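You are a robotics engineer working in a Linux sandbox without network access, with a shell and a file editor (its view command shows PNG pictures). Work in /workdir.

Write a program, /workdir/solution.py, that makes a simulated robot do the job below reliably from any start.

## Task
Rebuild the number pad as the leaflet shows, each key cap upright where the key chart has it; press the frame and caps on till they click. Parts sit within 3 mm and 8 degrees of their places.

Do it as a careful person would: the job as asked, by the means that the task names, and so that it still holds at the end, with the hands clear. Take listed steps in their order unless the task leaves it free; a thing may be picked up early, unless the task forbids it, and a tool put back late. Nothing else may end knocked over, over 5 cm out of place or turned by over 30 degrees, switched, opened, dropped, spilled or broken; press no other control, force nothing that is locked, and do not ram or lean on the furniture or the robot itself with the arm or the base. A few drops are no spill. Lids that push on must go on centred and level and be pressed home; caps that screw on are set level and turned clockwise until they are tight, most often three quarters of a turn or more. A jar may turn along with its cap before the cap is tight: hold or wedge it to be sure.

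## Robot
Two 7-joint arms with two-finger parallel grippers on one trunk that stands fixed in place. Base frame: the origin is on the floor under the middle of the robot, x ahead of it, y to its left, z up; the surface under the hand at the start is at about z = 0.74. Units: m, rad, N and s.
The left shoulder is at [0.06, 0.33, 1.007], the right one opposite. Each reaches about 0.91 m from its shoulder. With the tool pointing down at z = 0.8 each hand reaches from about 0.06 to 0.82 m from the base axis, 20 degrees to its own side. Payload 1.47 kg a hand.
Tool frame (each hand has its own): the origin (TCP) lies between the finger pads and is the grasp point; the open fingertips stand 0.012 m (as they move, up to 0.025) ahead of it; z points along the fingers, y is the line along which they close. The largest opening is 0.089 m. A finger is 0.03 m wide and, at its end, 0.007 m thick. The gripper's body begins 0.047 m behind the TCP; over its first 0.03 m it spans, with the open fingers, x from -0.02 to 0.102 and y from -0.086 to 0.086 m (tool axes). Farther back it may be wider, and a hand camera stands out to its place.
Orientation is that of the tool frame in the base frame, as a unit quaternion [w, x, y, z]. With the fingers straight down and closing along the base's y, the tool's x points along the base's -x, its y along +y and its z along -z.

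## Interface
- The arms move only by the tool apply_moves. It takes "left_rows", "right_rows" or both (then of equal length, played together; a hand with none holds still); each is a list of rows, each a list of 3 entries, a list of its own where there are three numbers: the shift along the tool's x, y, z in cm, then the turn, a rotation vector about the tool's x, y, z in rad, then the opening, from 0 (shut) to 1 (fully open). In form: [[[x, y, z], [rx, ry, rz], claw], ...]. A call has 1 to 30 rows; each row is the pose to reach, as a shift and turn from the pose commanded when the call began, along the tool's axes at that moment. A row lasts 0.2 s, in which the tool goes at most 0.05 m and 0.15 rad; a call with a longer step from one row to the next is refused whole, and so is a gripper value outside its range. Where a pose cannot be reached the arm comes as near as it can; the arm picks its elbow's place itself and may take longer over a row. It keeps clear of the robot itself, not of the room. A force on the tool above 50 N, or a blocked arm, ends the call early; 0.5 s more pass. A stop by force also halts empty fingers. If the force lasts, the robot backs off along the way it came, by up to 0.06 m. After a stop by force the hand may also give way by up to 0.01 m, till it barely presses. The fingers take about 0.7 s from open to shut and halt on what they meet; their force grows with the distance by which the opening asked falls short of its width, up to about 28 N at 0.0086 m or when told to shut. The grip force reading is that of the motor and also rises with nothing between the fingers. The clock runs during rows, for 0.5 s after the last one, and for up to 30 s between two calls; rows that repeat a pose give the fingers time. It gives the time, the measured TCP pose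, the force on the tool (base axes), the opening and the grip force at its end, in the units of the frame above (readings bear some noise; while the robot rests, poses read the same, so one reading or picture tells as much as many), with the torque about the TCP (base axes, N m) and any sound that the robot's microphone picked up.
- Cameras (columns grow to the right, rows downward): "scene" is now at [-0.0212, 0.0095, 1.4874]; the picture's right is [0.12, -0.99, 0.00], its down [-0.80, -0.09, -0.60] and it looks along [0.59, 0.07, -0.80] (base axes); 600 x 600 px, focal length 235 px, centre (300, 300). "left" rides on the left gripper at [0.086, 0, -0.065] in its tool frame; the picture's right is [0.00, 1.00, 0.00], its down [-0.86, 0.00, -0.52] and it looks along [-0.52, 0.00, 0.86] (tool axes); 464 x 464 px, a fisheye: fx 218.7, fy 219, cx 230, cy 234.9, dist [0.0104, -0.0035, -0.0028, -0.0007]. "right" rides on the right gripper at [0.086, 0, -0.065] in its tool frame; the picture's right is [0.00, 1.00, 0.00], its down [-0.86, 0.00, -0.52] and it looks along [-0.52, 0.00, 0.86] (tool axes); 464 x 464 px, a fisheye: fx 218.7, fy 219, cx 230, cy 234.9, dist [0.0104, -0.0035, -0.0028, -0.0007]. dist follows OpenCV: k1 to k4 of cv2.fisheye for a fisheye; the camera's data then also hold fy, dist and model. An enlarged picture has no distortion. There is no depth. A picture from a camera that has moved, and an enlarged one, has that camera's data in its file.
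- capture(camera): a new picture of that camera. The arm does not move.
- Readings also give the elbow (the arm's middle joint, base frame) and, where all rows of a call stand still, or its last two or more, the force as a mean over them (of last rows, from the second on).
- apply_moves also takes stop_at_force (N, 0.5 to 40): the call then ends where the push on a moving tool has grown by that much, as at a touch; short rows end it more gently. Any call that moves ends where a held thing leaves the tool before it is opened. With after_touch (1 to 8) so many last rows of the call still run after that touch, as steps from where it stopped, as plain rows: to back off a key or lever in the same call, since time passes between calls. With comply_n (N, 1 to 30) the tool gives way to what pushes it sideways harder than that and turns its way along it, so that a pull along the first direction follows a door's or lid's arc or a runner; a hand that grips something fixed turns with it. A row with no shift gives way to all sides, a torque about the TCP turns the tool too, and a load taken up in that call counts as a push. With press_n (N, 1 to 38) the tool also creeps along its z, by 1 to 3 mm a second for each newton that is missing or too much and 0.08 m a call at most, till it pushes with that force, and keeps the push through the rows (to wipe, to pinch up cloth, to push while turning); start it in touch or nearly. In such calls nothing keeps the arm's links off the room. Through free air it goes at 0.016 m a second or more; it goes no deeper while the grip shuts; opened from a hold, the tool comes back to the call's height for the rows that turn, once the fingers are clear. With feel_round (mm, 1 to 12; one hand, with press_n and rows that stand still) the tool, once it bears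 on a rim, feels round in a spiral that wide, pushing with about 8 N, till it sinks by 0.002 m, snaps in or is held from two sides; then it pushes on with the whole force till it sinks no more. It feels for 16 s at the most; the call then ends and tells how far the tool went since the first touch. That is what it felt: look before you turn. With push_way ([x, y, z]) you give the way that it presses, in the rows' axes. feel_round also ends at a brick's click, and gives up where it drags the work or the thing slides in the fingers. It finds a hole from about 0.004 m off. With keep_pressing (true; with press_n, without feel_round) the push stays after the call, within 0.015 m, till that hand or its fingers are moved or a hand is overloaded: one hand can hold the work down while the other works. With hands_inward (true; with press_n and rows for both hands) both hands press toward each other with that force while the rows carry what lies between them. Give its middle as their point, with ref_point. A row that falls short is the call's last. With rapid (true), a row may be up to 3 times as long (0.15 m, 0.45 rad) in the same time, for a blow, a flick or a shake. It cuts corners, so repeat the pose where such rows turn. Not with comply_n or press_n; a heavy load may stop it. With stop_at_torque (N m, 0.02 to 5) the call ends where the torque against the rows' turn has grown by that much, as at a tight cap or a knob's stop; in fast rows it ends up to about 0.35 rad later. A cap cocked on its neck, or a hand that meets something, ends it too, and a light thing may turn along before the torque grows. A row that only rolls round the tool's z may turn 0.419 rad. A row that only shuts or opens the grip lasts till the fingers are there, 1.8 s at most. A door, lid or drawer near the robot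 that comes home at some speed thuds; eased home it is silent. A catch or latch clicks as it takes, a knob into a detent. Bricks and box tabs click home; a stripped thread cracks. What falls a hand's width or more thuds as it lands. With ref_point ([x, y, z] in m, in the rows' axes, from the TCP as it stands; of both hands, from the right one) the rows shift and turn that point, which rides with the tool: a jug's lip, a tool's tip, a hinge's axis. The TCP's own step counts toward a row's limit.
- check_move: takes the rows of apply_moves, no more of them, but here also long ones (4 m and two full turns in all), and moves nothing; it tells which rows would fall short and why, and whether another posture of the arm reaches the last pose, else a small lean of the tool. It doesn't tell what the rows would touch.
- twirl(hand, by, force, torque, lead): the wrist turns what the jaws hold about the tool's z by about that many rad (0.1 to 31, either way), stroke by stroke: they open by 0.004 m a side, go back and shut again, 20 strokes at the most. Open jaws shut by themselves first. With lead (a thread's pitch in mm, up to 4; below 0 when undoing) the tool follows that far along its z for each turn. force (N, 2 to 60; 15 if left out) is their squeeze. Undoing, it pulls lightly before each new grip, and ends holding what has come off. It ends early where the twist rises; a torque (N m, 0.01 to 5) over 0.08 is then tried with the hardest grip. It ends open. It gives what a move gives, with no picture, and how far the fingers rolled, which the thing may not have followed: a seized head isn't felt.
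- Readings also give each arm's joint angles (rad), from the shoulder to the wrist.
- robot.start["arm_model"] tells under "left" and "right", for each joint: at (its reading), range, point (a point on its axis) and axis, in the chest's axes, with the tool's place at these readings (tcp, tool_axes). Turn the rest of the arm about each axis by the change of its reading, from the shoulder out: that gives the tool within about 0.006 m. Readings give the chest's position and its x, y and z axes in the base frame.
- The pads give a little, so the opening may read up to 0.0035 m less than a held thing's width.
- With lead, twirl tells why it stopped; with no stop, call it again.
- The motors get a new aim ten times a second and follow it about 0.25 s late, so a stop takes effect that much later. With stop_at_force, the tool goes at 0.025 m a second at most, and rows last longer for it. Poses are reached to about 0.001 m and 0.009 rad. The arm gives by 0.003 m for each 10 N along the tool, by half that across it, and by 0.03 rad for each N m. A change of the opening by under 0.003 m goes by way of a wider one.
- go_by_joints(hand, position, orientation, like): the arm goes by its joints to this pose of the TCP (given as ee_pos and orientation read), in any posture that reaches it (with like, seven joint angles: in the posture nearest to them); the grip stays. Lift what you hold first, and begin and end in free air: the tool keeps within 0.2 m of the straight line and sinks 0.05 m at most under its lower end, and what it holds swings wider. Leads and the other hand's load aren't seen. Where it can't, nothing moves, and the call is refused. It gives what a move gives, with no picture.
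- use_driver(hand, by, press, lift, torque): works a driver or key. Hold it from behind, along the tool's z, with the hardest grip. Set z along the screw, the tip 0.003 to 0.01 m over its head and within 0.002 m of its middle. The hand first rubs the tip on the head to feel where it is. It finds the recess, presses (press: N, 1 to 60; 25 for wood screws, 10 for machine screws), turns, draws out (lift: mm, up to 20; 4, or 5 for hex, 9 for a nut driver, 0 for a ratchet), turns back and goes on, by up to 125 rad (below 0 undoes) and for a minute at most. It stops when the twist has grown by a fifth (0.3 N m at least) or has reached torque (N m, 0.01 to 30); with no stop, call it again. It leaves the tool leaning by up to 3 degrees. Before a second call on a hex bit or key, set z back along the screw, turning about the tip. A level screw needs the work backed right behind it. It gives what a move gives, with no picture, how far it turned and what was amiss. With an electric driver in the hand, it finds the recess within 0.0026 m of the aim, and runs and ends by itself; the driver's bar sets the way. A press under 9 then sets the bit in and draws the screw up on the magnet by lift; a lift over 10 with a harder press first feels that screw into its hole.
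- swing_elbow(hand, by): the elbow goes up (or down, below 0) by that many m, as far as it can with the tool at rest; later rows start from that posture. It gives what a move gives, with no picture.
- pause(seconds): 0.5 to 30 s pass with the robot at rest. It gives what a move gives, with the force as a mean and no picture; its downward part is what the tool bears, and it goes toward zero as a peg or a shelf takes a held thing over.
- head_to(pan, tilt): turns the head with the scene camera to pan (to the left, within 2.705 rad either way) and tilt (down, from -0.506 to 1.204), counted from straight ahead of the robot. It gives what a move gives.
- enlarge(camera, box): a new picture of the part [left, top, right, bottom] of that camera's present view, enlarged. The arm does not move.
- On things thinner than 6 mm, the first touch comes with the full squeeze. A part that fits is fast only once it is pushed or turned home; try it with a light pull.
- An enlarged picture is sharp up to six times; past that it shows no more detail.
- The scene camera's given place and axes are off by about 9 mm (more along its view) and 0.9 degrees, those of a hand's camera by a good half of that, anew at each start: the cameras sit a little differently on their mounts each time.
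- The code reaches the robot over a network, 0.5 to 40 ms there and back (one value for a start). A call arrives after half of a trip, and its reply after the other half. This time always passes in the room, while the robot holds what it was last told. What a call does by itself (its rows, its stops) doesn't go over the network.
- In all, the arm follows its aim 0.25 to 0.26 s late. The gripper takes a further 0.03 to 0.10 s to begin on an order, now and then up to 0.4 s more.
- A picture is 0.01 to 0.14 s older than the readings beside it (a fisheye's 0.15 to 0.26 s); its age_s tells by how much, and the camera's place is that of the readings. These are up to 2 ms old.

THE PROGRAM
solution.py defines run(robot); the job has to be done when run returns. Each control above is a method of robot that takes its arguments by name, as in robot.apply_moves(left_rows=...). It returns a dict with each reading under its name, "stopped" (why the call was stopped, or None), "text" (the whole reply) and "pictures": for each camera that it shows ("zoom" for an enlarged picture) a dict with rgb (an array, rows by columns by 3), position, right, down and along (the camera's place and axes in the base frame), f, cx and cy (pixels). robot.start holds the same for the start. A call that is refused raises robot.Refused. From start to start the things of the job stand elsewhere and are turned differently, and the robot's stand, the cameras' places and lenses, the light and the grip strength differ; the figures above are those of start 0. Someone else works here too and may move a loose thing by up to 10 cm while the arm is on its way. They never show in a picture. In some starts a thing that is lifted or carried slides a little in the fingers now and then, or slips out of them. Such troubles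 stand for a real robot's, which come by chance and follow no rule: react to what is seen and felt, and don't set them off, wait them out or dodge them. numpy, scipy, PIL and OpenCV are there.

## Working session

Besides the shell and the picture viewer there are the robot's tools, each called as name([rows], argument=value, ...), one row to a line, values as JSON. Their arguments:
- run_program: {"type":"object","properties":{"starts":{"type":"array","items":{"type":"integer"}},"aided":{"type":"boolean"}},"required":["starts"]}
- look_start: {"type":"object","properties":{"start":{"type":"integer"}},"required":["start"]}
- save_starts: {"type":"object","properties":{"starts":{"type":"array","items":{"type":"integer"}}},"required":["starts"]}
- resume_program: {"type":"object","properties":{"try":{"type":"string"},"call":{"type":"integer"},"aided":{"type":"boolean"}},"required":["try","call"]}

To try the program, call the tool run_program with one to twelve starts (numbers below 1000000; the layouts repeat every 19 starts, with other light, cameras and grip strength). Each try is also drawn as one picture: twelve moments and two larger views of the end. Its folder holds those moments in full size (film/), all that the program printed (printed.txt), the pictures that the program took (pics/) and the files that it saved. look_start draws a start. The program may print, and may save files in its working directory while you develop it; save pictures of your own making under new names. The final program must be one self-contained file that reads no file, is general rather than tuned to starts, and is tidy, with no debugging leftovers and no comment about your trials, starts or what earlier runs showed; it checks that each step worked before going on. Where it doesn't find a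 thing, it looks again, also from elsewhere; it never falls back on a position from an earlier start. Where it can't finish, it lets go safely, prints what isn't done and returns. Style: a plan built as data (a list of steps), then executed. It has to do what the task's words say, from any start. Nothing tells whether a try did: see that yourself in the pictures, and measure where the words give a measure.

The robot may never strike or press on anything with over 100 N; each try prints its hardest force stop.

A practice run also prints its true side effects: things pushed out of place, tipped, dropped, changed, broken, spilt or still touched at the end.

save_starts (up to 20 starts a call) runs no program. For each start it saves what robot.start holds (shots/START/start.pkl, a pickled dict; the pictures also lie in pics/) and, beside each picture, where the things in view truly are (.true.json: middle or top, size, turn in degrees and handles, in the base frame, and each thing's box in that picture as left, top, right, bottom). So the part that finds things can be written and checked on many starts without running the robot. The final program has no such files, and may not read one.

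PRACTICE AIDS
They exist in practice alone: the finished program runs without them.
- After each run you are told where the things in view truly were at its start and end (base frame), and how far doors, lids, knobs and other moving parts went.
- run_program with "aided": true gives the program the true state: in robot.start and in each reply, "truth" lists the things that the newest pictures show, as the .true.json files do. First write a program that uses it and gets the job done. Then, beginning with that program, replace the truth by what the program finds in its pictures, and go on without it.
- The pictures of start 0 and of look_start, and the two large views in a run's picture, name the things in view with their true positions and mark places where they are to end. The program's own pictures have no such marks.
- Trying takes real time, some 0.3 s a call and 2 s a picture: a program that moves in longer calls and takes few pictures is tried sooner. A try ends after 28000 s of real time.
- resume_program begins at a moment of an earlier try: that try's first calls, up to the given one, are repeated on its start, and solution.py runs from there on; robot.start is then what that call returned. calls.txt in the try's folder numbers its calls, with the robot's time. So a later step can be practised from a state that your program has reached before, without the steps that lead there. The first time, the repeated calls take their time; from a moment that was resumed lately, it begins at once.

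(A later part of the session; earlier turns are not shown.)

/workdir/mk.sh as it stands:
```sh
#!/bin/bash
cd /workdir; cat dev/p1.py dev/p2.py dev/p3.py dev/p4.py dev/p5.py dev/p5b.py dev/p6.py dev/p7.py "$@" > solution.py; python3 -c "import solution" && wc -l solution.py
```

```bash
cd /workdir && cat dev/p7.py
```

```text
# --------------------------------------------------------------------------------------------- job

PARTS = ["board", "frame", *KEYS]  # in the leaflet's order
STATIONS = [("left", 0.6, 0.2), ("left", 0.6, -0.02), ("right", 0.6, -0.2),  # these three show the whole bench
            ("right", 0.5, 0.03), ("right", 0.5, -0.26), ("left", 0.5, 0.28), ("left", 0.66, 0.1)]
STANCES = [(-2.3, -0.045, 0, 0.12), (0, -0.045, 0.07, 0.12), (0, -0.045, 0, 0.2), (0, -0.045, -0.07, 0.12),
           (2.3, -0.045, 0, 0.12)]  # for calibrating
PLATE_ONLY = Shape(17.7, (96, 198), SHAPES["case"].boxes, [PLATE])

# How a part is fitted: the height to line it up at, the push, how far short of its seat the fingers may leave it,
# and where the fingertips press it home.
Fitting = namedtuple("Fitting", "approach force short spots")
FITTINGS = {"board": Fitting(0.012, 9, 3 * MM, []), "frame": Fitting(0.021, 16, 3.3 * MM, [(0, 0.081), (0, -0.083)]),
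            **{key: Fitting(0.015, 9, (6 if key in CHART[0] else 4) * MM, [(0, 0)]) for key in KEYS}}


class Job:
    def __init__(self, robot):
        self.robot = robot
        self.hands = {side: Hand(robot, side) for side in ("left", "right")}
        self.bench = Bench()
        self.planner = Planner(self.bench, list(self.hands.values()))
        self.wanted = []  # what a survey has to find
        self.fitted = []
        self.carried = None  # name, grip and former place of the part in a hand

    # ---- moving

    def get_ready(self):
        """Swings the elbows inward; the right arm, next to the wall, goes by way of the middle."""
        left, right = self.hands.values()
        for hand in (left, right):
            if hand is right and not right.resting:
                right.hop(tool_at(0.43, -0.02, 0.34, 0, 0, np.pi + 0.7), np.array([0, 0.02, 0.7, 1.7, 0, 1.43, 0]))
            hand.hop(hand.rest, hand.posture(hand.rest))

    def travel(self, hand, goal):
        """Takes the hand through free air to the goal, with the other one out of the way."""
        for other in self.hands.values():
            if other is not hand and not other.resting and goal is not hand.rest:
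                self.travel(other, other.rest)
        distance, angle = apart(hand.tool, goal)
        if distance < 0.02 and angle < 0.2:
            return hand.go(goal)
        *way, last = self.planner.way(hand, goal)
        for joints in way:
            hand.hop(hand.forward(joints)[0], joints)
        hand.hop(goal, last)

    def clear_hands(self):
        for hand in self.hands.values():
            if not hand.resting:
                self.travel(hand, hand.rest)

    # ---- looking

    def picture_of(self, hand, shape, place, margin):
        return hand.photograph(mapped(place, corners(widened(shape.bounds, margin))))

    def survey(self, names=None):
        """Looks over the bench from above till all these parts are found, and maps what else is on it."""
        self.wanted = self.wanted if names is None else list(names)
        bench = Bench(self.bench.shapes)
        for count, (side, x, y) in enumerate(STATIONS):
            if count >= 3 and set(self.wanted) <= set(bench.places):
                break
            hand = self.hands[side]
            tool = tool_at(0, 0, 0, -0.25 * hand.sign, 0, hand.sign * np.pi / 2)
            self.travel(hand, pose([x, y, 0.4] - mapped(tool, hand.mount[:3, 3]), tool[:3, :3]))
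            hand.set_fingers(OPEN)
            self.scan(hand, bench, hand.photograph(corners(box(720, 520, 0, 0)) + [0.61, y + 0.025 * hand.sign, 0]))
        bench.map_room()
        bench.places = {**self.bench.places, **bench.places} if (missing := set(self.wanted) - set(bench.places)) else bench.places
        self.bench = self.planner.bench = bench
        if missing:
            raise Trouble(f"nothing is seen of {', '.join(sorted(missing))}")

    def scan(self, hand, bench, view):
        """Takes a closer look at everything in the view that could be a part not found yet."""
        for name in [name for name in self.wanted if name not in KEYS and name not in bench.places]:
            shape = {name: bench.shapes[name]}
            rough = search(view, shape, lying(*view.camera[:2, 3], 0), 0.33, ALL_ROUND, 4 * MM)[0]
            if rough.score > 0.3:
                close = self.picture_of(hand, shape[name], rough.place, 0.035)
                freedom = ANYHOW if hand.mount is hand.given_mount else ON_BENCH
                match = recognise(close, shape, rough.place, 0.035, np.r_[NEARLY, NEARLY + np.pi], freedom, hand.screens())
                if match:
                    bench.places[name] = lying(*match.place[:2, 3], heading(match.place[:, 0]))
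        covered, caps = bench.covered(view), {name: SHAPES[name] for name in self.wanted if name in KEYS}
        for _ in range(3):
            known = len(bench.places)
            for spot, span in bench.blobs(covered & ~bench.outlines(view, bench.places)):
                if set(caps) <= set(bench.places):
                    break
                close = hand.photograph(corners(box(30, 30, 0, 13)) * [1 + span / 0.015, 1 + span / 0.015, 1] + [*spot, 0])
                match = recognise(close, caps, lying(*spot, 0), max(span - 5 * MM, 0.012), ALL_ROUND)
                if match and match.name not in bench.places:
                    bench.places[match.name] = match.place
                else:
                    bench.wipe(covered, spot, span)
            if len(bench.places) == known:
                break
        bench.enter(view)

    def feel_bench(self):
        """Touches a bare spot of the bench with each hand to learn its height."""
        levels = []
        for hand in self.hands.values():
            tools = (tool_at(*spot, tip_length(0), 0, 0, hand.sign * np.pi / 2)
                     for spot in self.bench.bare_spots([0.45, 0.1 * hand.sign]))
            tool = next((tool for tool in tools if self.planner.room_for(hand, tool, 0, (0, 0.1)) > 0.015), None)
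            if tool is None:
                raise Trouble("there is no bare spot on the bench")
            self.travel(hand, raised(tool, 0.1))
            hand.go(raised(tool, 0.025), opening=0)
            if hand.move(raised(tool, -0.025), step=1.5 * MM, stop=3):
                raise Trouble("the bench is not felt where it should be")
            hand.settle()
            levels.append(hand.reading[2, 3] - tip_length(0))
            hand.go(raised(tool, 0.025), step=0.01)
            hand.go(raised(tool, 0.1), opening=OPEN)
        if np.ptp(levels) > 2 * MM:
            raise Trouble("the hands feel the bench at different heights")
        for hand, level in zip(self.hands.values(), levels):
            hand.aim, hand.level = raised(hand.aim, hand.level - level), level

    def stand_over(self, hand, middle, roll, ahead, side, height):
        """Takes the hand to look down on a point, leaning and stepping aside as far as it takes to get there."""
        inward, away = hand.inward(middle), unit((middle - hand.rest[:3, 3] * [1, -1, 1]) * [1, 1, 0])
        for lean, shift in sorted(itertools.product(np.arange(0, 0.7, 0.05), np.arange(0, 0.13, 0.02)),
                                  key=lambda pair: pair[0] + 4 * pair[1]):
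            tool = (pose(middle + shift * away, turn(*np.cross(UP, inward) * lean))
                    @ tool_at(0, 0, height, 0, 0, heading(inward) + roll) @ pose((ahead, side, 0)))
            if self.planner.room_for(hand, tool, OPEN, (0,)) > 0.03:
                return self.travel(hand, tool)
        raise Trouble(f"the {hand.side} hand has no room to look down from")

    def calibrate(self, side):
        """Finds where the camera truly sits on the hand, from several views of the case."""
        hand, case, shape = self.hands[side], self.bench.places["case"], SHAPES["case"]
        views, places = [], []
        for stance in STANCES:
            self.stand_over(hand, case[:3, 3], *stance)
            views.append(self.picture_of(hand, shape, case, 0.025))
            rough = max((search(views[-1], {"case": shape}, raised(case, height), 0.04, NEARLY, 2 * MM)[0]
                         for height in np.linspace(-0.03, 0.03, 7)), key=lambda match: match.score)
            places.append(fit(views[-1], shape, rough.place, 5 * MM, ANYHOW, hand.screens())[0])
        for model, reach in ((shape, 3 * MM), (PLATE_ONLY, 1.5 * MM)):
            hand.mount, case, _ = mount_from(hand, views, places)
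            places, shares = zip(*(fit(view, model, case, reach, ANYHOW, [(view.tool, gripper_blocks(OPEN))])
                                   for view in views))
        hand.mount, case, miss = mount_from(hand, views, places)
        if miss > 0.9 * MM or min(shares) < 0.7:
            hand.mount = hand.given_mount
            raise Trouble(f"the {side} camera's views of the case don't agree")
        self.bench.places["case"] = case

    def measure_case(self):
        """Takes a close look at the case from above."""
        hand = self.hands["left" if self.bench.places["case"][1, 3] > 0 else "right"]
        self.stand_over(hand, self.bench.places["case"][:3, 3], 0, -0.045, 0, 0.15)
        self.inspect(hand, "case")
        return hand

    def inspect(self, hand, name):
        """Looks at a part from close by. Tells whether it lies about as was thought."""
        thought = self.bench.places[name]
        view = self.picture_of(hand, self.bench.shapes[name], thought, 0.012)
        rivals = [key for key in KEYS if key in self.wanted] if name in KEYS else [name]
        turns = SQUARELY if name in KEYS else NEARLY
        match = recognise(view, {rival: self.bench.shapes[rival] for rival in rivals}, thought, 0.01, turns, screens=hand.screens())
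        if match is None or match.name != name:
            raise Trouble(f"{name} is not where it was")
        self.bench.places[name] = match.place
        distance, angle = apart(thought, match.place)
        return distance < 5 * MM and angle < 0.15

    def check_pad(self, hand, name):
        """Measures where the case lies, from what shows of it round the held part."""
        shape, thought = self.bench.shapes["case"], self.bench.places["case"]
        around = np.clip(corners(box(110, 110, -12, 12)) + SEATS[name], *widened(shape.bounds, 3 * MM))
        view = hand.photograph(mapped(thought, around if name in KEYS else corners(shape.bounds)), widest=1.0)
        place, share = fit(view, shape, thought, 2 * MM, screens=hand.screens())
        if share < 0.55:
            raise Trouble("the pad is not where it was")
        if name != "board":  # which hides too much of the case for an exact measure
            self.bench.places["case"] = place

    def check_grip(self, hand):
        """Measures how the part sits in the fingers."""
        self.check_hold(hand)
        view = hand.photograph(mapped(hand.tool @ hand.grip, corners(widened(hand.held.bounds, 0.008))), widest=1.2)
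        guess = thought = view.tool @ hand.grip
        if hand.held.legend:
            guess = search(view, {"held": hand.held}, thought, 0.008, [0], 0.25 * MM)[0].place
        slack = max(0.7 * MM, apart(guess, thought)[0]) if hand.held.legend else 3 * MM
        place, share = fit(view, hand.held, guess, (1 if hand.held.legend else 4) * MM,
                           np.array([2 * slack, 2 * slack, slack, 0.04, 0.04, 0.03]), hand.screens()[:1])
        distance, angle = apart(place, view.tool @ inv(self.carried[1].tool))
        if share < 0.5 or angle > 0.15 or distance > 9 * MM:
            raise Trouble(f"{self.carried[0]} sits badly in the fingers")
        hand.grip = inv(view.tool) @ place

    # ---- handling

    def pick_up(self, name, pick, lift=LIFT):
        """Looks at the part once more, grips it and lifts it. Tells whether that worked."""
        _, hand, grip = pick
        self.travel(hand, hand.within_reach(backed(self.bench.places[name] @ grip.tool, LOOK * (1 if name in KEYS else 1.5))))
        if not self.inspect(hand, name):
            return False
        tool = self.bench.places[name] @ grip.tool
        above = backed(tool, self.bench.shapes[name].size[2] + 4 * MM)
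        hand.go(backed(above, 0.015), opening=grip.opening)
        hand.align(above)
        if hand.move(tool, step=2.5 * MM, stop=4):
            hand.set_fingers(0)
            if -4.5 * MM < hand.gap - grip.width < 2 * MM:
                self.carried = name, grip, self.bench.places.pop(name)
                hand.held, hand.grip = self.bench.shapes[name], inv(grip.tool)
                hand.go(backed(tool, lift), step=0.015)
                self.check_hold(hand)
                return True
            hand.set_fingers(grip.opening)
        self.planner.failures[hand, id(grip)] += 1
        hand.go(backed(hand.aim, LOOK))
        return False

    def check_hold(self, hand):
        if hand.gap < self.carried[1].width - 7 * MM:
            raise Trouble(f"{self.carried[0]} has slipped out of the fingers")

    def release(self, hand, play, height):
        hand.set_fingers(hand.gap + play)
        hand.held = hand.grip = self.carried = None
        hand.go(backed(hand.aim, min(height, 0.02)), step=0.01)
        hand.go(backed(hand.aim, max(height - 0.02, 0)))

    def set_down(self, hand, spot, lift=LIFT):
        name, grip, _ = self.carried
        tool = spot @ grip.tool
        self.travel(hand, backed(tool, lift))
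        self.check_hold(hand)
        hand.go(backed(tool, 0.008))
        hand.move(raised(tool, -1 * MM), step=1.5 * MM, stop=3)
        self.bench.places[name] = spot
        self.release(hand, 0.01, LOOK)

    def move_aside(self, name, suits):
        """Puts the part on a free spot that suits, unless a closer look changes the picture."""
        here = self.bench.places[name]
        for pick in self.planner.picks(name, here, final=False)[:8]:
            spot = self.planner.spot_for(name, here, pick.hand, pick.grip, suits)
            if spot is not None:
                lift = 0.01 if name == "case" else LIFT
                if self.pick_up(name, pick, lift):
                    self.set_down(pick.hand, spot, lift)
                return
        raise Trouble(f"no hand can get at {name} where it lies")

    def bring_case_near(self):
        """Moves the case a little nearer if the hands could not stand upright over all of it."""
        left = [name for name in PARTS if name in self.wanted]
        for _ in range(8):
            if self.planner.workable(self.bench.places["case"], left, 3 * MM):
                return
            goal = next((spot for spot in self.planner.free_spots("case", self.bench.places["case"], *KEYS)
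                         if self.planner.workable(spot, left, 10 * MM)), None)
            if goal is None:
                break

            def gap(name, place):
                return distance_to(mapped(place, SHAPES[name].skin), goal, SHAPES["case"].bounds)

            cap = next((key for key in KEYS if key in left and gap(key, self.bench.places[key]) < 0.022), None)
            if cap:
                self.move_aside(cap, lambda spot: gap(cap, spot) > 0.04)
            else:
                self.move_aside("case", lambda spot: self.planner.workable(spot, left, 8 * MM))
                self.measure_case()
        raise Trouble("the case cannot be brought within reach")

    def fetch(self, name):
        """Takes the part in a grip with which it can be fitted, if need be by way of a handier spot."""
        for _ in range(6):
            picks = self.planner.picks(name, self.bench.places[name], final=True)
            if not picks:
                self.move_aside(name, lambda spot: self.planner.handy(name, spot))
            elif self.pick_up(name, picks[0]):
                return picks[0].hand
        raise Trouble(f"{name} could not be gripped")

    def seat(self, name):
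        return self.bench.places["case"] @ pose(SEATS[name])

    def insert(self, hand, name):
        """Lowers the held part onto its seat, feeling for the way in if it catches."""
        fitting = FITTINGS[name]

        def tool(height):
            return raised(self.seat(name) @ inv(hand.grip), height)

        def seated():
            self.check_hold(hand)
            return hand.tool[2, 3] < tool(fitting.short)[2, 3]

        self.travel(hand, tool(LIFT))
        for attempt in range(4):
            self.check_grip(hand)
            hand.go(tool(fitting.approach + 4 * MM), step=5 * MM, stop=4)
            self.check_pad(hand, name)
            hand.align(tool(fitting.approach))
            self.check_hold(hand)
            if name in KEYS:
                hand.move(tool(1.5 * MM), step=1.5 * MM, stop=4)
            else:
                hand.push(tool(0), fitting.force)
            if not seated() and (attempt or name not in KEYS):
                hand.feel_round(fitting.force)
            if seated():
                return
            hand.go(raised(hand.aim, 0.022), step=0.01)
        raise Trouble(f"{name} does not go onto its seat")

    def note_fitted(self, name, fitted):
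        source, target = (self.wanted, self.fitted) if fitted else (self.fitted, self.wanted)
        source.remove(name)
        target.append(name)
        self.bench.shapes["case"] = pad_with(tuple(self.fitted))

    def clicks_owing(self):
        """How many of the fitted parts have not been heard to click, or have been heard to come loose."""
        return sum(name != "board" for name in self.fitted) - sum(hand.clicks for hand in self.hands.values())

    def press(self, name, force):
        """Presses the part home with the shut fingertips."""
        for spot in FITTINGS[name].spots:
            top = max(high[2] for low, high in SHAPES[name].blocks if ((low[:2] <= spot) & (spot <= high[:2])).all())
            hand, tool = self.planner.presser(self.seat(name) @ pose((*spot, top)))
            self.travel(hand, raised(tool, 0.03))
            hand.go(raised(tool, 0.02), opening=0)
            hand.align(raised(tool, 0.01))
            hand.push(tool, force)
            hand.go(raised(hand.aim, 0.04), step=0.02)

    def sits_home(self, hand, name):
        """Whether the part is seen on its seat."""
        seat, shape = self.seat(name), SHAPES[name]
        view = self.picture_of(hand, shape, seat, 0.008)
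        screens = hand.screens() + [(self.bench.places["case"], self.bench.shapes["case"].blocks)] * (name not in KEYS)
        if name in KEYS:
            match = recognise(view, {key: SHAPES[key] for key in KEYS}, seat, 0.005, SQUARELY, screens=screens)
            place = match.place if match and match.name == name else None
        else:
            place, share = fit(view, shape, seat, 3 * MM, screens=screens)
            place = place if share > 0.55 else None
        return place is not None and apart(place, seat)[0] < 2.2 * MM and apart(place, seat)[1] < np.radians(7.5)

    def secure(self, name):
        """Presses the part till it clicks, and the others too if a click is owing; then looks how it sits."""
        for attempt in range(3):
            for part in self.fitted[::-1] if attempt else [name]:
                if self.clicks_owing() > 0 or not attempt and name in KEYS:
                    self.press(part, FITTINGS[part].force * (1 + attempt / 2))
            hand = min(self.hands.values(), key=lambda hand: hand.resting)
            if attempt or name not in KEYS:
                hand = self.measure_case()
            else:
                self.travel(hand, hand.within_reach(raised(hand.aim, 0.13 - hand.aim[2, 3])))
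            if self.sits_home(hand, name) and self.clicks_owing() <= 0:
                return
        if name != "frame" or self.clicks_owing() > 0:
            self.note_fitted(name, False)
        raise Trouble(f"{name} does not sit home")

    def install(self, name):
        """Fetches a part, fits it to the pad and makes sure that it is home."""
        if name not in self.fitted:
            self.bring_case_near()
            hand = self.fetch(name)
            self.insert(hand, name)
            self.note_fitted(name, True)
            self.release(hand, 4 * MM if name in KEYS else 9 * MM, 0.03)
        self.secure(name)

    def check_all(self):
        """Looks the finished pad over."""
        hand = self.measure_case()
        amiss = [name for name in ["frame", *KEYS] if not self.sits_home(hand, name)]
        if amiss:
            raise Trouble(f"{', '.join(amiss)} not seen in place")

    def recover(self):
        """Draws the hands back, sets down what they hold and takes stock of the bench afresh."""
        for hand in self.hands.values():
            hand.settled = False
            hand.settle()
            hand.aim = hand.tool
            if hand.held and hand.gap < self.carried[1].width - 7 * MM:
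                hand.held = hand.grip = self.carried = None
            if hand.tool[2, 3] < 0.1:
                hand.move(backed(hand.aim, 0.1 - hand.tool[2, 3]), step=0.015)
            if hand.held:
                name, grip, former = self.carried
                spot = self.planner.spot_for(name, former, hand, grip, lambda spot: True)
                self.set_down(hand, former if spot is None else spot)
        if self.wanted:
            self.survey()
        if len(self.wanted) > 1:
            self.measure_case()


# -------------------------------------------------------------------------------------------- plan

Step = namedtuple("Step", "aim action arguments")
PLAN = [
    Step("bring the arms into their working postures", Job.get_ready, ()),
    Step("find the case", Job.survey, (["case"],)),
    Step("feel the bench's height", Job.feel_bench, ()),
    Step("calibrate the left camera", Job.calibrate, ("left",)),
    Step("calibrate the right camera", Job.calibrate, ("right",)),
    Step("find all parts", Job.survey, (["case", *PARTS],)),
    Step("measure where the case lies", Job.measure_case, ()),
    Step("set the switch board on the case's pegs", Job.install, ("board",)),
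    Step("press the frame on", Job.install, ("frame",)),
    *(Step(f"press on the cap {key}", Job.install, (key,)) for key in KEYS),
    Step("check the finished pad", Job.check_all, ()),
    Step("take the hands clear", Job.clear_hands, ()),
]
ATTEMPTS = 6


def carry_out(job, step):
    """Does one step, taking stock and trying again after each trouble. Tells whether it got done."""
    for attempt in range(ATTEMPTS):
        try:
            if attempt:
                job.recover()
            step.action(job, *step.arguments)
            return True
        except (Trouble, job.robot.Refused) as trouble:
            print(f"Trouble while trying to {step.aim}: {trouble}.")
    return False


def run(robot):
    job = Job(robot)
    for index, step in enumerate(PLAN):
        if not carry_out(job, step):
            job.wanted = []
            carry_out(job, Step("let go", Job.recover, ()))
            carry_out(job, PLAN[-1])
            print("Not done:", "; ".join(step.aim for step in PLAN[index:-1] or PLAN[index:]) + ".")
            return
    print("The number pad is rebuilt.")
```

```bash
cd /workdir && cat dev/dbg.py dev/vw.py dev/st.py dev/tr.py dev/ed.py dev/mkres.py dev/resume.py dev/e_drop.py; cat /tmp/a.py
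```

```text
# ---- development wrappers
import pickle,time,traceback,builtins
np.set_printoptions(precision=1,suppress=True,linewidth=200)
TRACE=open('trace.txt','w') if 'runs' in __import__('os').getcwd() or __import__('os').getcwd()!='/workdir' else None
T0=time.time(); CLOCK=[0,0]; DUMP=[]
def log(*a): open('log.txt','a').write(f'{CLOCK[0]:6.1f} #{CLOCK[1]} '+' '.join(map(str,a))+'\n')
def print(*a): log('PRINT',*a); builtins.print(*a)
def six(M): return np.r_[M[:3,3]*1000,np.degrees(turn_of(M))]
class Spy:
    def __init__(s,r): s.r=r; s.start=r.start; s.Refused=r.Refused
    def __getattr__(s,n):
        def call(**k):
            CLOCK[1]+=1; o=getattr(s.r,n)(**k); CLOCK[0]=o.get('time',CLOCK[0])
            TRACE.write(f'#{CLOCK[1]} {n} '+str({a:(b if not a.endswith('rows') else (len(b),np.round(b[-1][0],2).tolist(),np.round(b[-1][1],3).tolist(),round(b[-1][2],3))) for a,b in k.items() if a not in('like','box','orientation')})+' -> '+' | '.join(l for l in o['text'].splitlines() if not any(w in l for w in('elbow','chest','head pan','picture')))+'\n'); TRACE.flush()
            h=[l for l in o['text'].splitlines() if l.startswith('heard')]
            if o.get('stopped') or h: log('   ',n,'STOP' if o.get('stopped') else '',str(o.get('stopped') or '')[:110],h)
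            return o
        return call
def spy(cls,name,after=None,before=None):
    f=getattr(cls,name)
    def g(*a,**k):
        if before: before(*a,**k)
        r=f(*a,**k)
        if after: after(r,*a,**k)
        return r
    setattr(cls,name,g)
def dumpview(v): return dict(side=v.hand.side,gap=v.gap,rgb=v.rgb.astype(np.uint8),focus=v.focus,centre=v.centre,reading=v.reading,level=v.hand.level,mount=v.hand.mount,call=CLOCK[1])
_fit=fit; LAST=[None]
def fit(view,shape,guess,reach,freedom=ON_BENCH,screens=()):
    r=_fit(view,shape,guess,reach,freedom,screens); LAST[0]=(r[1],six(inv(guess)@r[0]),view.grain(guess)*1000); return r
_rec=recognise
def recognise(view,shapes,guess,*a,**k):
    m=_rec(view,shapes,guess,*a,**k); log('    rec',list(shapes)[:2],guess[:2,3]*1000,m and (m.name,round(float(m.score),2),six(inv(guess)@m.place)),'grain %.2f'%(view.grain(guess)*1000)); return m
_mf=mount_from
def mount_from(h,*a):
    r=_mf(h,*a); log('    mount',h.side,six(inv(h.given_mount)@r[0]),'miss %.2f'%(r[2]*1000)); return r
JOB=[None]
def photo(v,h,pts,**k):
    j=JOB[0]; DUMP.append(dict(dumpview(v),who=[f.name for f in traceback.extract_stack() if f.name in vars(Job) ][-3:],points=pts,places=dict(j.bench.places),wanted=list(j.wanted),held=j.carried and j.carried[0],grip=h.grip))
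spy(Hand,'photograph',after=photo)
spy(Job,'__init__',after=lambda r,j,*a:JOB.__setitem__(0,j))
spy(Job,'check_pad',after=lambda r,j,h,n:log('  pad share %.2f'%LAST[0][0],LAST[0][1],'grain %.2f'%LAST[0][2]))
spy(Job,'check_grip',after=lambda r,j,h:log('  grip share %.2f'%LAST[0][0],six(j.carried[1].tool@h.grip),'gap %.1f'%(h.gap*1000)))
spy(Job,'sits_home',after=lambda r,j,h,n:log('  home',n,r,LAST[0] and ('%.2f'%LAST[0][0],LAST[0][1])))
spy(Job,'pick_up',before=lambda j,n,p,*a:log('PICK',n,p.hand.side,'cost %.1f rank %.1f'%(p.cost,p.grip.rank),'final' if p.grip.final else 'stage',j.bench.places[n][:2,3]*1000),after=lambda r,j,n,p,*a:log('  picked',r,'gap %.1f'%(p.hand.gap*1000)))
spy(Job,'set_down',before=lambda j,h,s,*a:log('  set down',s[:2,3]*1000))
spy(Job,'insert',after=lambda r,j,h,n:log('  inserted',n,six(inv(j.seat(n))@h.tool@h.grip)))
spy(Job,'press',after=lambda r,j,n,f:log('  pressed',n,f,j.clicks_owing()))
spy(Hand,'feel_round',after=lambda r,h,f:log('  felt round'))
spy(Job,'feel_bench',after=lambda r,j:log('levels',[round(float(h.level),4) for h in j.hands.values()]))
spy(Job,'recover',before=lambda j:log('RECOVER'))
spy(Hand,'align',after=lambda r,h,g,*a,**k:norm((h.tool-g)[:3,3])>0.8*MM and log('    align off',(h.tool-g)[:3,3]*1000))
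CKPT=[]
def checkpoint(j,where):
    held=[(s,j.carried[0],h.grip) for s,h in j.hands.items() if h.held]
    c=dict(call=CLOCK[1],where=where,places=dict(j.bench.places),wanted=list(j.wanted),fitted=list(getattr(j,'fitted',[n for n in PARTS if n not in j.wanted])),seen_free=j.bench.seen_free,hands={s:dict(mount=h.mount,level=h.level) for s,h in j.hands.items()},held=held[0] if held else None)
    if not CKPT:
        c['start']=dict(j.robot.start,pictures={k:dict(p,rgb=np.zeros((464,1))) for k,p in j.robot.start['pictures'].items()})
    CKPT.append(c)
for _n in ('fetch','recover','insert','press','calibrate','pick_up','secure'): spy(Job,_n,before=lambda j,*a,_n=_n,**k:checkpoint(j,(_n,*[x for x in a if isinstance(x,str)])))
def finish():
    log('END real %.0f'%(time.time()-T0)); pickle.dump(DUMP,open('views.pkl','wb')); pickle.dump(CKPT,open('ckpt.pkl','wb'))
_run=run
def run(robot):
    try: _run(Spy(robot))
    finally: finish()
"""offline helpers for views.pkl of debug runs"""
import pickle,types,json,glob,sys
import numpy as np,cv2
from off import layers
g=layers('p1','p2','p3','p4','p5','p5b','p6','p7'); globals().update({k:v for k,v in g.items() if not k.startswith('__')})
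np.set_printoptions(precision=2,suppress=True,linewidth=200)
def six(M): return np.r_[M[:3,3]*1000,np.degrees(turn_of(M))]
def views(run):
    out=[]
    for d in pickle.load(open(f'/workdir/runs/{run}/views.pkl','rb')):
        o=View.__new__(View); o.hand=types.SimpleNamespace(side=d['side'],level=d['level'],mount=d['mount'],given_mount=d['mount'])
        o.gap=d['gap']; o.rgb=d['rgb'].astype(np.float32); o.focus=d['focus']; o.centre=d['centre']; o.reading=d['reading']; o.d=d
        out.append(o)
    return out
def truth(start):
    t=json.load(open(f'/workdir/shots/{start%19}/pics/000_scene.true.json')); t=t.get('things',t)
    return {n:lying(*x['centre'][:2],np.radians(x['yaw'])) for n,x in zip(['case','board','frame']+KEYS,t)}
def overlay(v,items,scale=2):
    im=cv2.resize(v.rgb.astype(np.uint8),None,fx=scale,fy=scale,interpolation=cv2.INTER_CUBIC)
    for shape,P,col in items:
        pts,_=shape.edges(mapped(inv(P),v.camera[:3,3])); l=mapped(inv(v.camera)@P,pts)
        for p in (l[:,:2]/l[:,2:]*v.focus+v.centre+0.5)*scale-0.5: cv2.circle(im,tuple(np.round(p*16).astype(int)),16,col,-1,cv2.LINE_AA,4)
    return im
def save(name,ims,cols=2):
    h=max(i.shape[0] for i in ims); w=max(i.shape[1] for i in ims); rows=-(-len(ims)//cols)
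    o=np.zeros((rows*h,cols*w,3),np.uint8)
    for k,i in enumerate(ims): o[k//cols*h:k//cols*h+i.shape[0],k%cols*w:k%cols*w+i.shape[1]]=i
    cv2.imwrite(name,o[...,::-1])
def job_at(run,call=10**9):
    C=pickle.load(open(f'/workdir/runs/{run}/ckpt.pkl','rb')); c=[c for c in C if c['call']<=call][-1]
    job=Job(types.SimpleNamespace(start=C[0]['start']))
    for s,h in job.hands.items(): h.mount,h.level=c['hands'][s]['mount'],c['hands'][s]['level']; h.reading=raised(h.rest,h.level); h.joints=h.posture(h.rest); h.aim=h.tool
    job.wanted=list(c['wanted']); job.fitted=[n for n in c['fitted']]; job.bench.places=dict(c['places']); job.bench.seen_free=c['seen_free']; job.bench.map_room(); job.bench.shapes['case']=pad_with(tuple(job.fitted))
    return job
"""stray test cases"""
from vw import *
def cases(run,kind='wide'):
    V=[v for v in views(run) if v.d.get('kind')==kind]
    for i in range(0,len(V),4):
        W=V[i:i+4]; d=W[0].d; b=Bench(); b.places=dict(d['places']); b.shapes['case']=pad_with(tuple(d['fitted']))
        yield d['stray'],W,b,d['truth']
"""tr.py RUN FIRST LAST: condensed trace"""
import sys,re
run,a,b=sys.argv[1],int(sys.argv[2]),int(sys.argv[3]); side='left'
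logs={}
for l in open(f'/workdir/runs/{run}/log.txt'):
    m=re.match(r'\s*\S+ #(\d+) (.*)',l)
    if m and 'STOP' not in l: logs.setdefault(int(m[1]),[]).append(m[2].strip()[:140])
for l in open(f'/workdir/runs/{run}/trace.txt'):
    n=int(l.split()[0][1:]); args=l.split(' -> ')[0]
    side='right' if 'right' in args else 'left' if 'left' in args else side
    if a<=n<=b:
        f=dict(x.split(': ',1) for x in l.split(' -> ')[1].strip().split(' | ') if ': ' in x)
        if 'enlarge' not in args and 'pause' not in args or 'heard' in f:
            print(re.sub(r"'|_rows|apply_moves|left|right|_at_force|position: ",'',args)[:90],side[0],f.get(side+'_ee_pos'),'F',f.get(side+'_wrist_force'),'g',f.get(side+'_finger_gap'),f.get('heard',''),*[k[:17]+v[:22] for k,v in f.items() if k.startswith('stopped')])
        for x in logs.get(n,[]): print('      >',x)
def sub(f,a,b,n=1):
    f='/workdir/dev/'+f+'.py'; s=open(f).read(); assert s.count(a)==n,(f,s.count(a),a); open(f,'w').write(s.replace(a,b))
def between(f,a,b,new):
    f='/workdir/dev/'+f+'.py'; s=open(f).read(); assert s.count(a)==1,(s.count(a),a); i=s.index(a); j=s.index(b,i+1) if b else len(s); open(f,'w').write(s[:i]+new+s[j:])
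"""usage: mkres.py RUN CALL SCRIPT  -> solution.py that restores the job's state and runs SCRIPT's experiment(job)"""
import sys,pickle,base64,zlib,os,subprocess
sys.path.insert(0,'/workdir/dev')
from vw import *
run,call,script=sys.argv[1],int(sys.argv[2]),sys.argv[3]
folder=f'/workdir/runs/{run}'; start=int(run.split('start')[1])
if os.path.exists(folder+'/ckpt.pkl'):
    C=pickle.load(open(folder+'/ckpt.pkl','rb')); c=[c for c in C if c['call']<=call][-1]; state=dict(c,start=C[0]['start']); print('checkpoint',c['call'],c['where'])
else:
    V=[v for v in views(run) if v.d['call']<=call]; d=V[-1].d
    s0=pickle.load(open(f'/workdir/shots/{start%19}/start.pkl','rb'))
    for p in s0['pictures'].values(): p['rgb']=np.zeros((464,1))
    b=Bench(); S=[i for i,v in enumerate(V) if v.d['who'][-1:]==['survey']][-3:]
    b.places=V[min(len(V)-1,[i for i,v in enumerate(V) if i>S[-1] and 'survey' not in v.d['who']][0])].d['places']
    fitted=[n for n in PARTS if n not in d['wanted']]
    for i in S: b.enter(V[i])
    hands={s:[dict(mount=v.d['mount'],level=v.d['level']) for v in V if v.d['side']==s][-1] for s in('left','right')}
    state=dict(start=s0,places=d['places'],wanted=d['wanted'],fitted=fitted,seen_free=b.seen_free,hands=hands,held=d['held'] and (d['side'],d['held'],d['grip']))
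    print('from views',d['call'],d['who'],d['held'])
blob=base64.b64encode(zlib.compress(pickle.dumps(state))).decode()
open('/tmp/state_part.py','w').write(f'\nSTATE={blob!r}\n')
subprocess.run(['/workdir/mk.sh','dev/dbg.py','/tmp/state_part.py','dev/resume.py',script])

import base64,zlib
def restore(robot):
    st=pickle.loads(zlib.decompress(base64.b64decode(STATE))); spy_=Spy(robot); now=robot.start; spy_.start=st['start']; job=Job(spy_)
    if 'left_ee_pos' not in now: now=robot.pause(seconds=0.5)
    for s,h in job.hands.items():
        h.mount,h.level=st['hands'][s]['mount'],st['hands'][s]['level']; h.read(now); h.aim=h.tool; h.opening=h.gap
    job.wanted=list(st['wanted']); job.bench.places=dict(st['places']); job.bench.seen_free=st['seen_free']; job.bench.map_room()
    for n in st['fitted']: job.bench.shapes['case']=job.bench.shapes['case'].carrying(SHAPES[n],SEATS[n])
    if hasattr(job,'fitted'): job.fitted=list(st['fitted'])
    job.hands['left'].clicks=sum(n!='board' for n in job.fitted); job.hands['right'].clicks=0
    if st['held']:
        s,n,grip=st['held']; h=job.hands[s]; h.held,h.grip,h.opening=job.bench.shapes[n],grip,0
        job.carried=n,min(grips(n),key=lambda g:sum(np.multiply(apart(g.tool,inv(grip)),[1,0.05]))),lying(0.5,0.2,0)
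    return job
def run(robot):
    try: experiment(restore(robot))
    finally: finish()

AROUND=[(roll,0.03,0,0.11) for roll in (-2.3,-0.8,0.8,2.3)]
def drop(job,name,xy,rng):
    hand=job.fetch(name); case=job.bench.places['case']; grip=job.carried[1]
    above=raised(case@pose((*xy,0.031))@grip.tool,LIFT)
    for yaw in (rng.uniform(-0.6,0.6),0):
        goal=above@pose(axes=turn(0,0,yaw))
        if hand.reaches(goal): break
    job.travel(hand,hand.within_reach(goal)); job.release(hand,0.012,0.04); job.wanted.remove(name)
    return hand
def experiment(job):
    rng=np.random.default_rng(SEED)
    for name in FIRST: job.install(name)
    strays=[]
    for name,xy in DROPS:
        drop(job,name,np.array(xy)*MM+rng.normal(0,2*MM,2),rng); case=job.bench.places['case']
        hand=job.measure_case(); case=job.bench.places['case']; middle=case[:3,3]+UP*0.03
        known=[job.seat(n)[:2,3] for n in job.fitted if n in KEYS]+[p[:2,3] for n,p in job.bench.places.items() if n in KEYS]+strays
        t=job.robot.capture(camera=hand.side)['truth']; t=t['things'] if isinstance(t,dict) else t
        t=[x for x in t if x['name']=='key cap']; x=max(t,key=lambda x:min(norm(np.array(x['centre'][:2])-k) for k in known))
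        strays.append(np.array(x['centre'][:2])); c=np.array(x['centre'])-UP*0.74
        print(name,(mapped(inv(case),c)*1000).round(),x['tilt'],x['yaw'])
        for st in AROUND:
            job.stand_over(hand,middle,*st)
            for kind,pts in (('wide',mapped(case,corners(box(130,230,0,45)))),('zoom',corners(box(56,56,-15,15))*(1.5 if name=='ENTER' else 1)+c)):
                hand.photograph(pts); DUMP[-1].update(kind=kind,stray=name,truth=x,fitted=list(job.fitted))
import sys,time; sys.path.insert(0,'/workdir/dev')
from st import *
ims=[]
for name,W,b,t in cases('025_start51'):
    t0=time.time(); T=Terrain(b,b.places['case'][:3,3]); H,O=evidence(W,T,SHAPES[name].boxes[0][1]); print(time.time()-t0)
    for h,o in zip(H,O):
        im=np.stack([np.clip(o/1.5,0,1)*255,np.clip(h/0.045,0,1)*120,np.clip(-o/1.5,0,1)*160],-1).astype(np.uint8); ims.append(cv2.resize(im,(340,340),interpolation=cv2.INTER_AREA))
save('/tmp/o.png',ims[:16],4)
```

```bash
cd /workdir && for s in 53 49 56; do echo == $s; grep -n -B3 "home .* False" runs/024_start$s/log.txt | cut -c1-170 | head -34; done
```

```text
== 53
90- 425.6 #351     apply_moves STOP stopped in row 15 (left hand): the force on the tool changed by as much as was asked; the commanded pose now l ['heard: snap']
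91- 426.6 #352   inserted 4 [-0.2  0.2  0.   0.2 -0.2  0.1]
92- 432.1 #359     rec ['7', '8'] [572.7 -44.1] ('4', 1.14, array([ 0.5,  2.2, -0. ,  0. ,  0. ,  0.1])) grain 0.11
93: 432.1 #359   home 4 False ('0.93', array([ 0.1,  0.2, -0. ,  0. ,  0. ,  0.1]))
--
113- 500.4 #414     apply_moves STOP stopped in row 14 (right hand): the force on the tool changed by as much as was asked; the commanded pose now  ['heard: snap']
114- 501.4 #415   inserted 6 [ 0.1 -0.3  0.3  0.1 -0.1 -0.2]
115- 507.3 #422     rec ['7', '8'] [571.   -3.9] ('6', 1.14, array([-1.3,  3.5, -0. , -0. ,  0. ,  1.4])) grain 0.11
116: 507.3 #422   home 6 False ('1.00', array([-0.3,  1.3, -0. , -0. , -0. ,  1.4]))
--
125- 534.9 #449     apply_moves STOP stopped in row 15 (right hand): the force on the tool changed by as much as was asked; the commanded pose now  ['heard: snap']
126- 535.9 #450   inserted 1 [-0.3  0.4 -0.2  0.1  0.3 -0.2]
127- 541.4 #457     rec ['7', '8'] [596.5 -45.5] ('1', 1.13, array([-1.7,  2.4, -0. , -0. ,  0. ,  0. ])) grain 0.11
128: 541.4 #457   home 1 False ('0.94', array([-0.1,  0. , -0. , -0. ,  0. ,  0. ]))
--
138- 582.0 #490   inserted 2 [-0.   0.1 -0.4  0.1  0.2 -0.2]
139- 585.0 #493     apply_moves   ['heard: pop']
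140- 587.5 #497     rec ['7', '8'] [595.  -27.2] ('2', 1.11, array([ 2.3,  3.9,  0. ,  0. , -0. ,  1. ])) grain 0.11
141: 587.5 #497   home 2 False ('0.87', array([ 0.1,  0.5,  0. , -0. ,  0. ,  1. ]))
--
152- 628.1 #531     apply_moves STOP stopped in row 15 (right hand): the force on the tool changed by as much as was asked; the commanded pose now  ['heard: snap']
153- 629.1 #532   inserted 3 [-0.3 -0.2  0.7 -0.3 -0.2 -0.1]
154- 634.8 #539     rec ['7', '8'] [591.4  -5.6] ('3', 1.13, array([-1.1,  3.8, -0. ,  0. ,  0. ,  1.3])) grain 0.11
155: 634.8 #539   home 3 False ('1.00', array([ 0.1, -0.2, -0. ,  0. ,  0. ,  1.2]))
--
179- 720.9 #609     apply_moves STOP stopped in row 15 (right hand): the force on the tool changed by as much as was asked; the commanded pose now  ['heard: snap, snap']
180- 721.9 #610   inserted + [-0.3  0.6 -0.   0.2 -0.1 -0.3]
181- 727.4 #617     rec ['7', '8'] [617.  -26.8] ('+', 1.06, array([-0.2,  4.3, -0. ,  0. ,  0. ,  0.2])) grain 0.10
182: 727.4 #617   home + False ('0.78', array([ 0.2,  0.3, -0. ,  0. ,  0. ,  0.2]))
--
191- 756.7 #642     apply_moves STOP stopped in row 15 (right hand): the force on the tool changed by as much as was asked; the commanded pose now  ['heard: snap']
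192- 757.7 #643   inserted DEL [0.1 0.2 0.9 0.4 0.  0.2]
193- 763.4 #650     rec ['7', '8'] [613.5  -6.7] ('DEL', 1.13, array([-0.3,  4.2, -0. , -0. ,  0. ,  1. ])) grain 0.11
194: 763.4 #650   home DEL False ('0.99', array([ 0.1,  0.2, -0. , -0. ,  0. ,  1. ]))
== 49
155- 635.6 #507   inserted 5 [ 0.  -0.8 -0.1  0.3 -0.1 -0.2]
156- 638.9 #510     apply_moves   ['heard: pop']
157- 641.6 #514     rec ['7', '8'] [539.5  46.4] ('5', 1.1, array([-1.8,  4.1, -0. , -0. , -0. , -3.7])) grain 0.11
158: 641.6 #514   home 5 False ('0.94', array([ 0.2, -0.3, -0. , -0. , -0. , -3.5]))
--
167- 686.0 #548     apply_moves STOP stopped in row 15 (right hand): the force on the tool changed by as much as was asked; the commanded pose now  ['heard: snap']
168- 687.0 #549   inserted 6 [-0.5  0.5  0.4  0.  -0.2  0.1]
169- 692.9 #556     rec ['7', '8'] [536.3  63.7] ('6', 1.12, array([-0.7,  4.4, -0. ,  0. ,  0. ,  2.5])) grain 0.11
170: 692.9 #556   home 6 False ('0.91', array([ 0.1,  0. , -0. ,  0. ,  0. ,  2.5]))
--
204- 824.7 #666     apply_moves STOP stopped in row 15 (right hand): the force on the tool changed by as much as was asked; the commanded pose now  ['heard: snap']
205- 825.7 #667   inserted 3 [ 0.9 -0.7 -0.1  0.3 -0.1 -0.1]
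206- 832.3 #674     rec ['7', '8'] [561.6  61.9] ('3', 1.12, array([-0.3,  3.1, -0. ,  0. ,  0. ,  1.1])) grain 0.11
207: 832.3 #674   home 3 False ('0.94', array([ 0.1, -0.1, -0. ,  0. ,  0. ,  1.1]))
--
218- 871.4 #708   inserted 0 [ 0.2  0.1 -0.   0.1 -0.3 -0. ]
219- 874.5 #711     apply_moves   ['heard: pop']
220- 877.0 #715     rec ['7', '8'] [587.   21.7] ('0', 1.13, array([ 1.6,  4.6,  0. , -0. ,  0. ,  0.4])) grain 0.11
221: 877.0 #715   home 0 False ('0.99', array([-0. , -0.2,  0. , -0. ,  0. ,  0.4]))
--
236- 942.2 #766   inserted + [ 0.1  0.2 -0.2  0.1  0.2 -0. ]
237- 945.5 #769     apply_moves   ['heard: pop']
238- 948.0 #773     rec ['7', '8'] [583.4  41.9] ('+', 1.08, array([-0.6,  4.5, -0. ,  0. , -0. ,  1.7])) grain 0.11
239: 948.0 #773   home + False ('0.92', array([ 0.2,  0.1, -0. ,  0. , -0. ,  1.7]))
--
249- 990.0 #807     apply_moves STOP stopped in row 15 (left hand): the force on the tool changed by as much as was asked; the commanded pose now l ['heard: snap']
250- 991.0 #808   inserted DEL [ 0.1  0.  -0.   0.3 -0.1  0. ]
251- 997.0 #815     rec ['7', '8'] [579.8  60.3] ('DEL', 1.06, array([ 2.6,  5. , -0. ,  0. ,  0. ,  2. ])) grain 0.11
252: 997.0 #815   home DEL False ('0.74', array([ 0.2,  0.2, -0. ,  0. ,  0. ,  2. ]))
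--
263-1037.3 #848     apply_moves STOP stopped in row 15 (right hand): the force on the tool changed by as much as was asked; the commanded pose now  ['heard: snap, snap']
264-1038.3 #849   inserted ENTER [ 0.2  0.1  0.1  0.1  0.  -0.2]
265-1044.3 #856     rec ['7', '8'] [604.7  43.9] ('ENTER', 1.16, array([ 1.6,  2.4, -0. , -0. ,  0. ,  0.2])) grain 0.17
266:1044.3 #856   home ENTER False ('1.00', array([ 0. , -0. , -0. , -0. ,  0. ,  0.2]))
== 56
118- 466.7 #387     apply_moves STOP stopped in row 15 (right hand): the force on the tool changed by as much as was asked; the commanded pose now  ['heard: snap']
119- 467.7 #388   inserted 4 [-0.5 -0.2  0.8  0.   0.1 -0.1]
120- 473.2 #395     rec ['7', '8'] [452.4 110.6] ('4', 1.15, array([ 1.2,  1.9, -0. , -0. , -0. ,  0.1])) grain 0.11
121: 473.2 #395   home 4 False ('1.00', array([ 0. , -0.1, -0. , -0. , -0. ,  0.1]))
--
181- 688.5 #591   inserted 3 [-0.2 -0.3  0.  -0.   0.2 -0. ]
182- 691.6 #594     apply_moves   ['heard: pop']
183- 694.1 #598     rec ['7', '8'] [405.9 124.5] ('3', 1.12, array([ 3.2,  3.8,  0. , -0. ,  0. , -2.2])) grain 0.12
184: 694.1 #598   home 3 False ('0.99', array([-0. , -0.2,  0. , -0. ,  0. , -1.9]))
--
194- 737.5 #636   inserted 0 [-0.1 -0.5 -0.3  0.3  0.1  0. ]
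195- 740.5 #639     apply_moves   ['heard: pop']
196- 743.0 #643     rec ['7', '8'] [431.3 160.6] ('0', 1.15, array([-0.5,  4.7,  0. , -0. , -0. ,  0.3])) grain 0.12
197: 743.0 #643   home 0 False ('1.00', array([-0.1, -0.1,  0. , -0. , -0. ,  0.3]))
```

```bash
cd /workdir && cp -r dev /tmp/dev_ctx_b && ./mk.sh dev/dbg.py
```

```text
1472 solution.py
```

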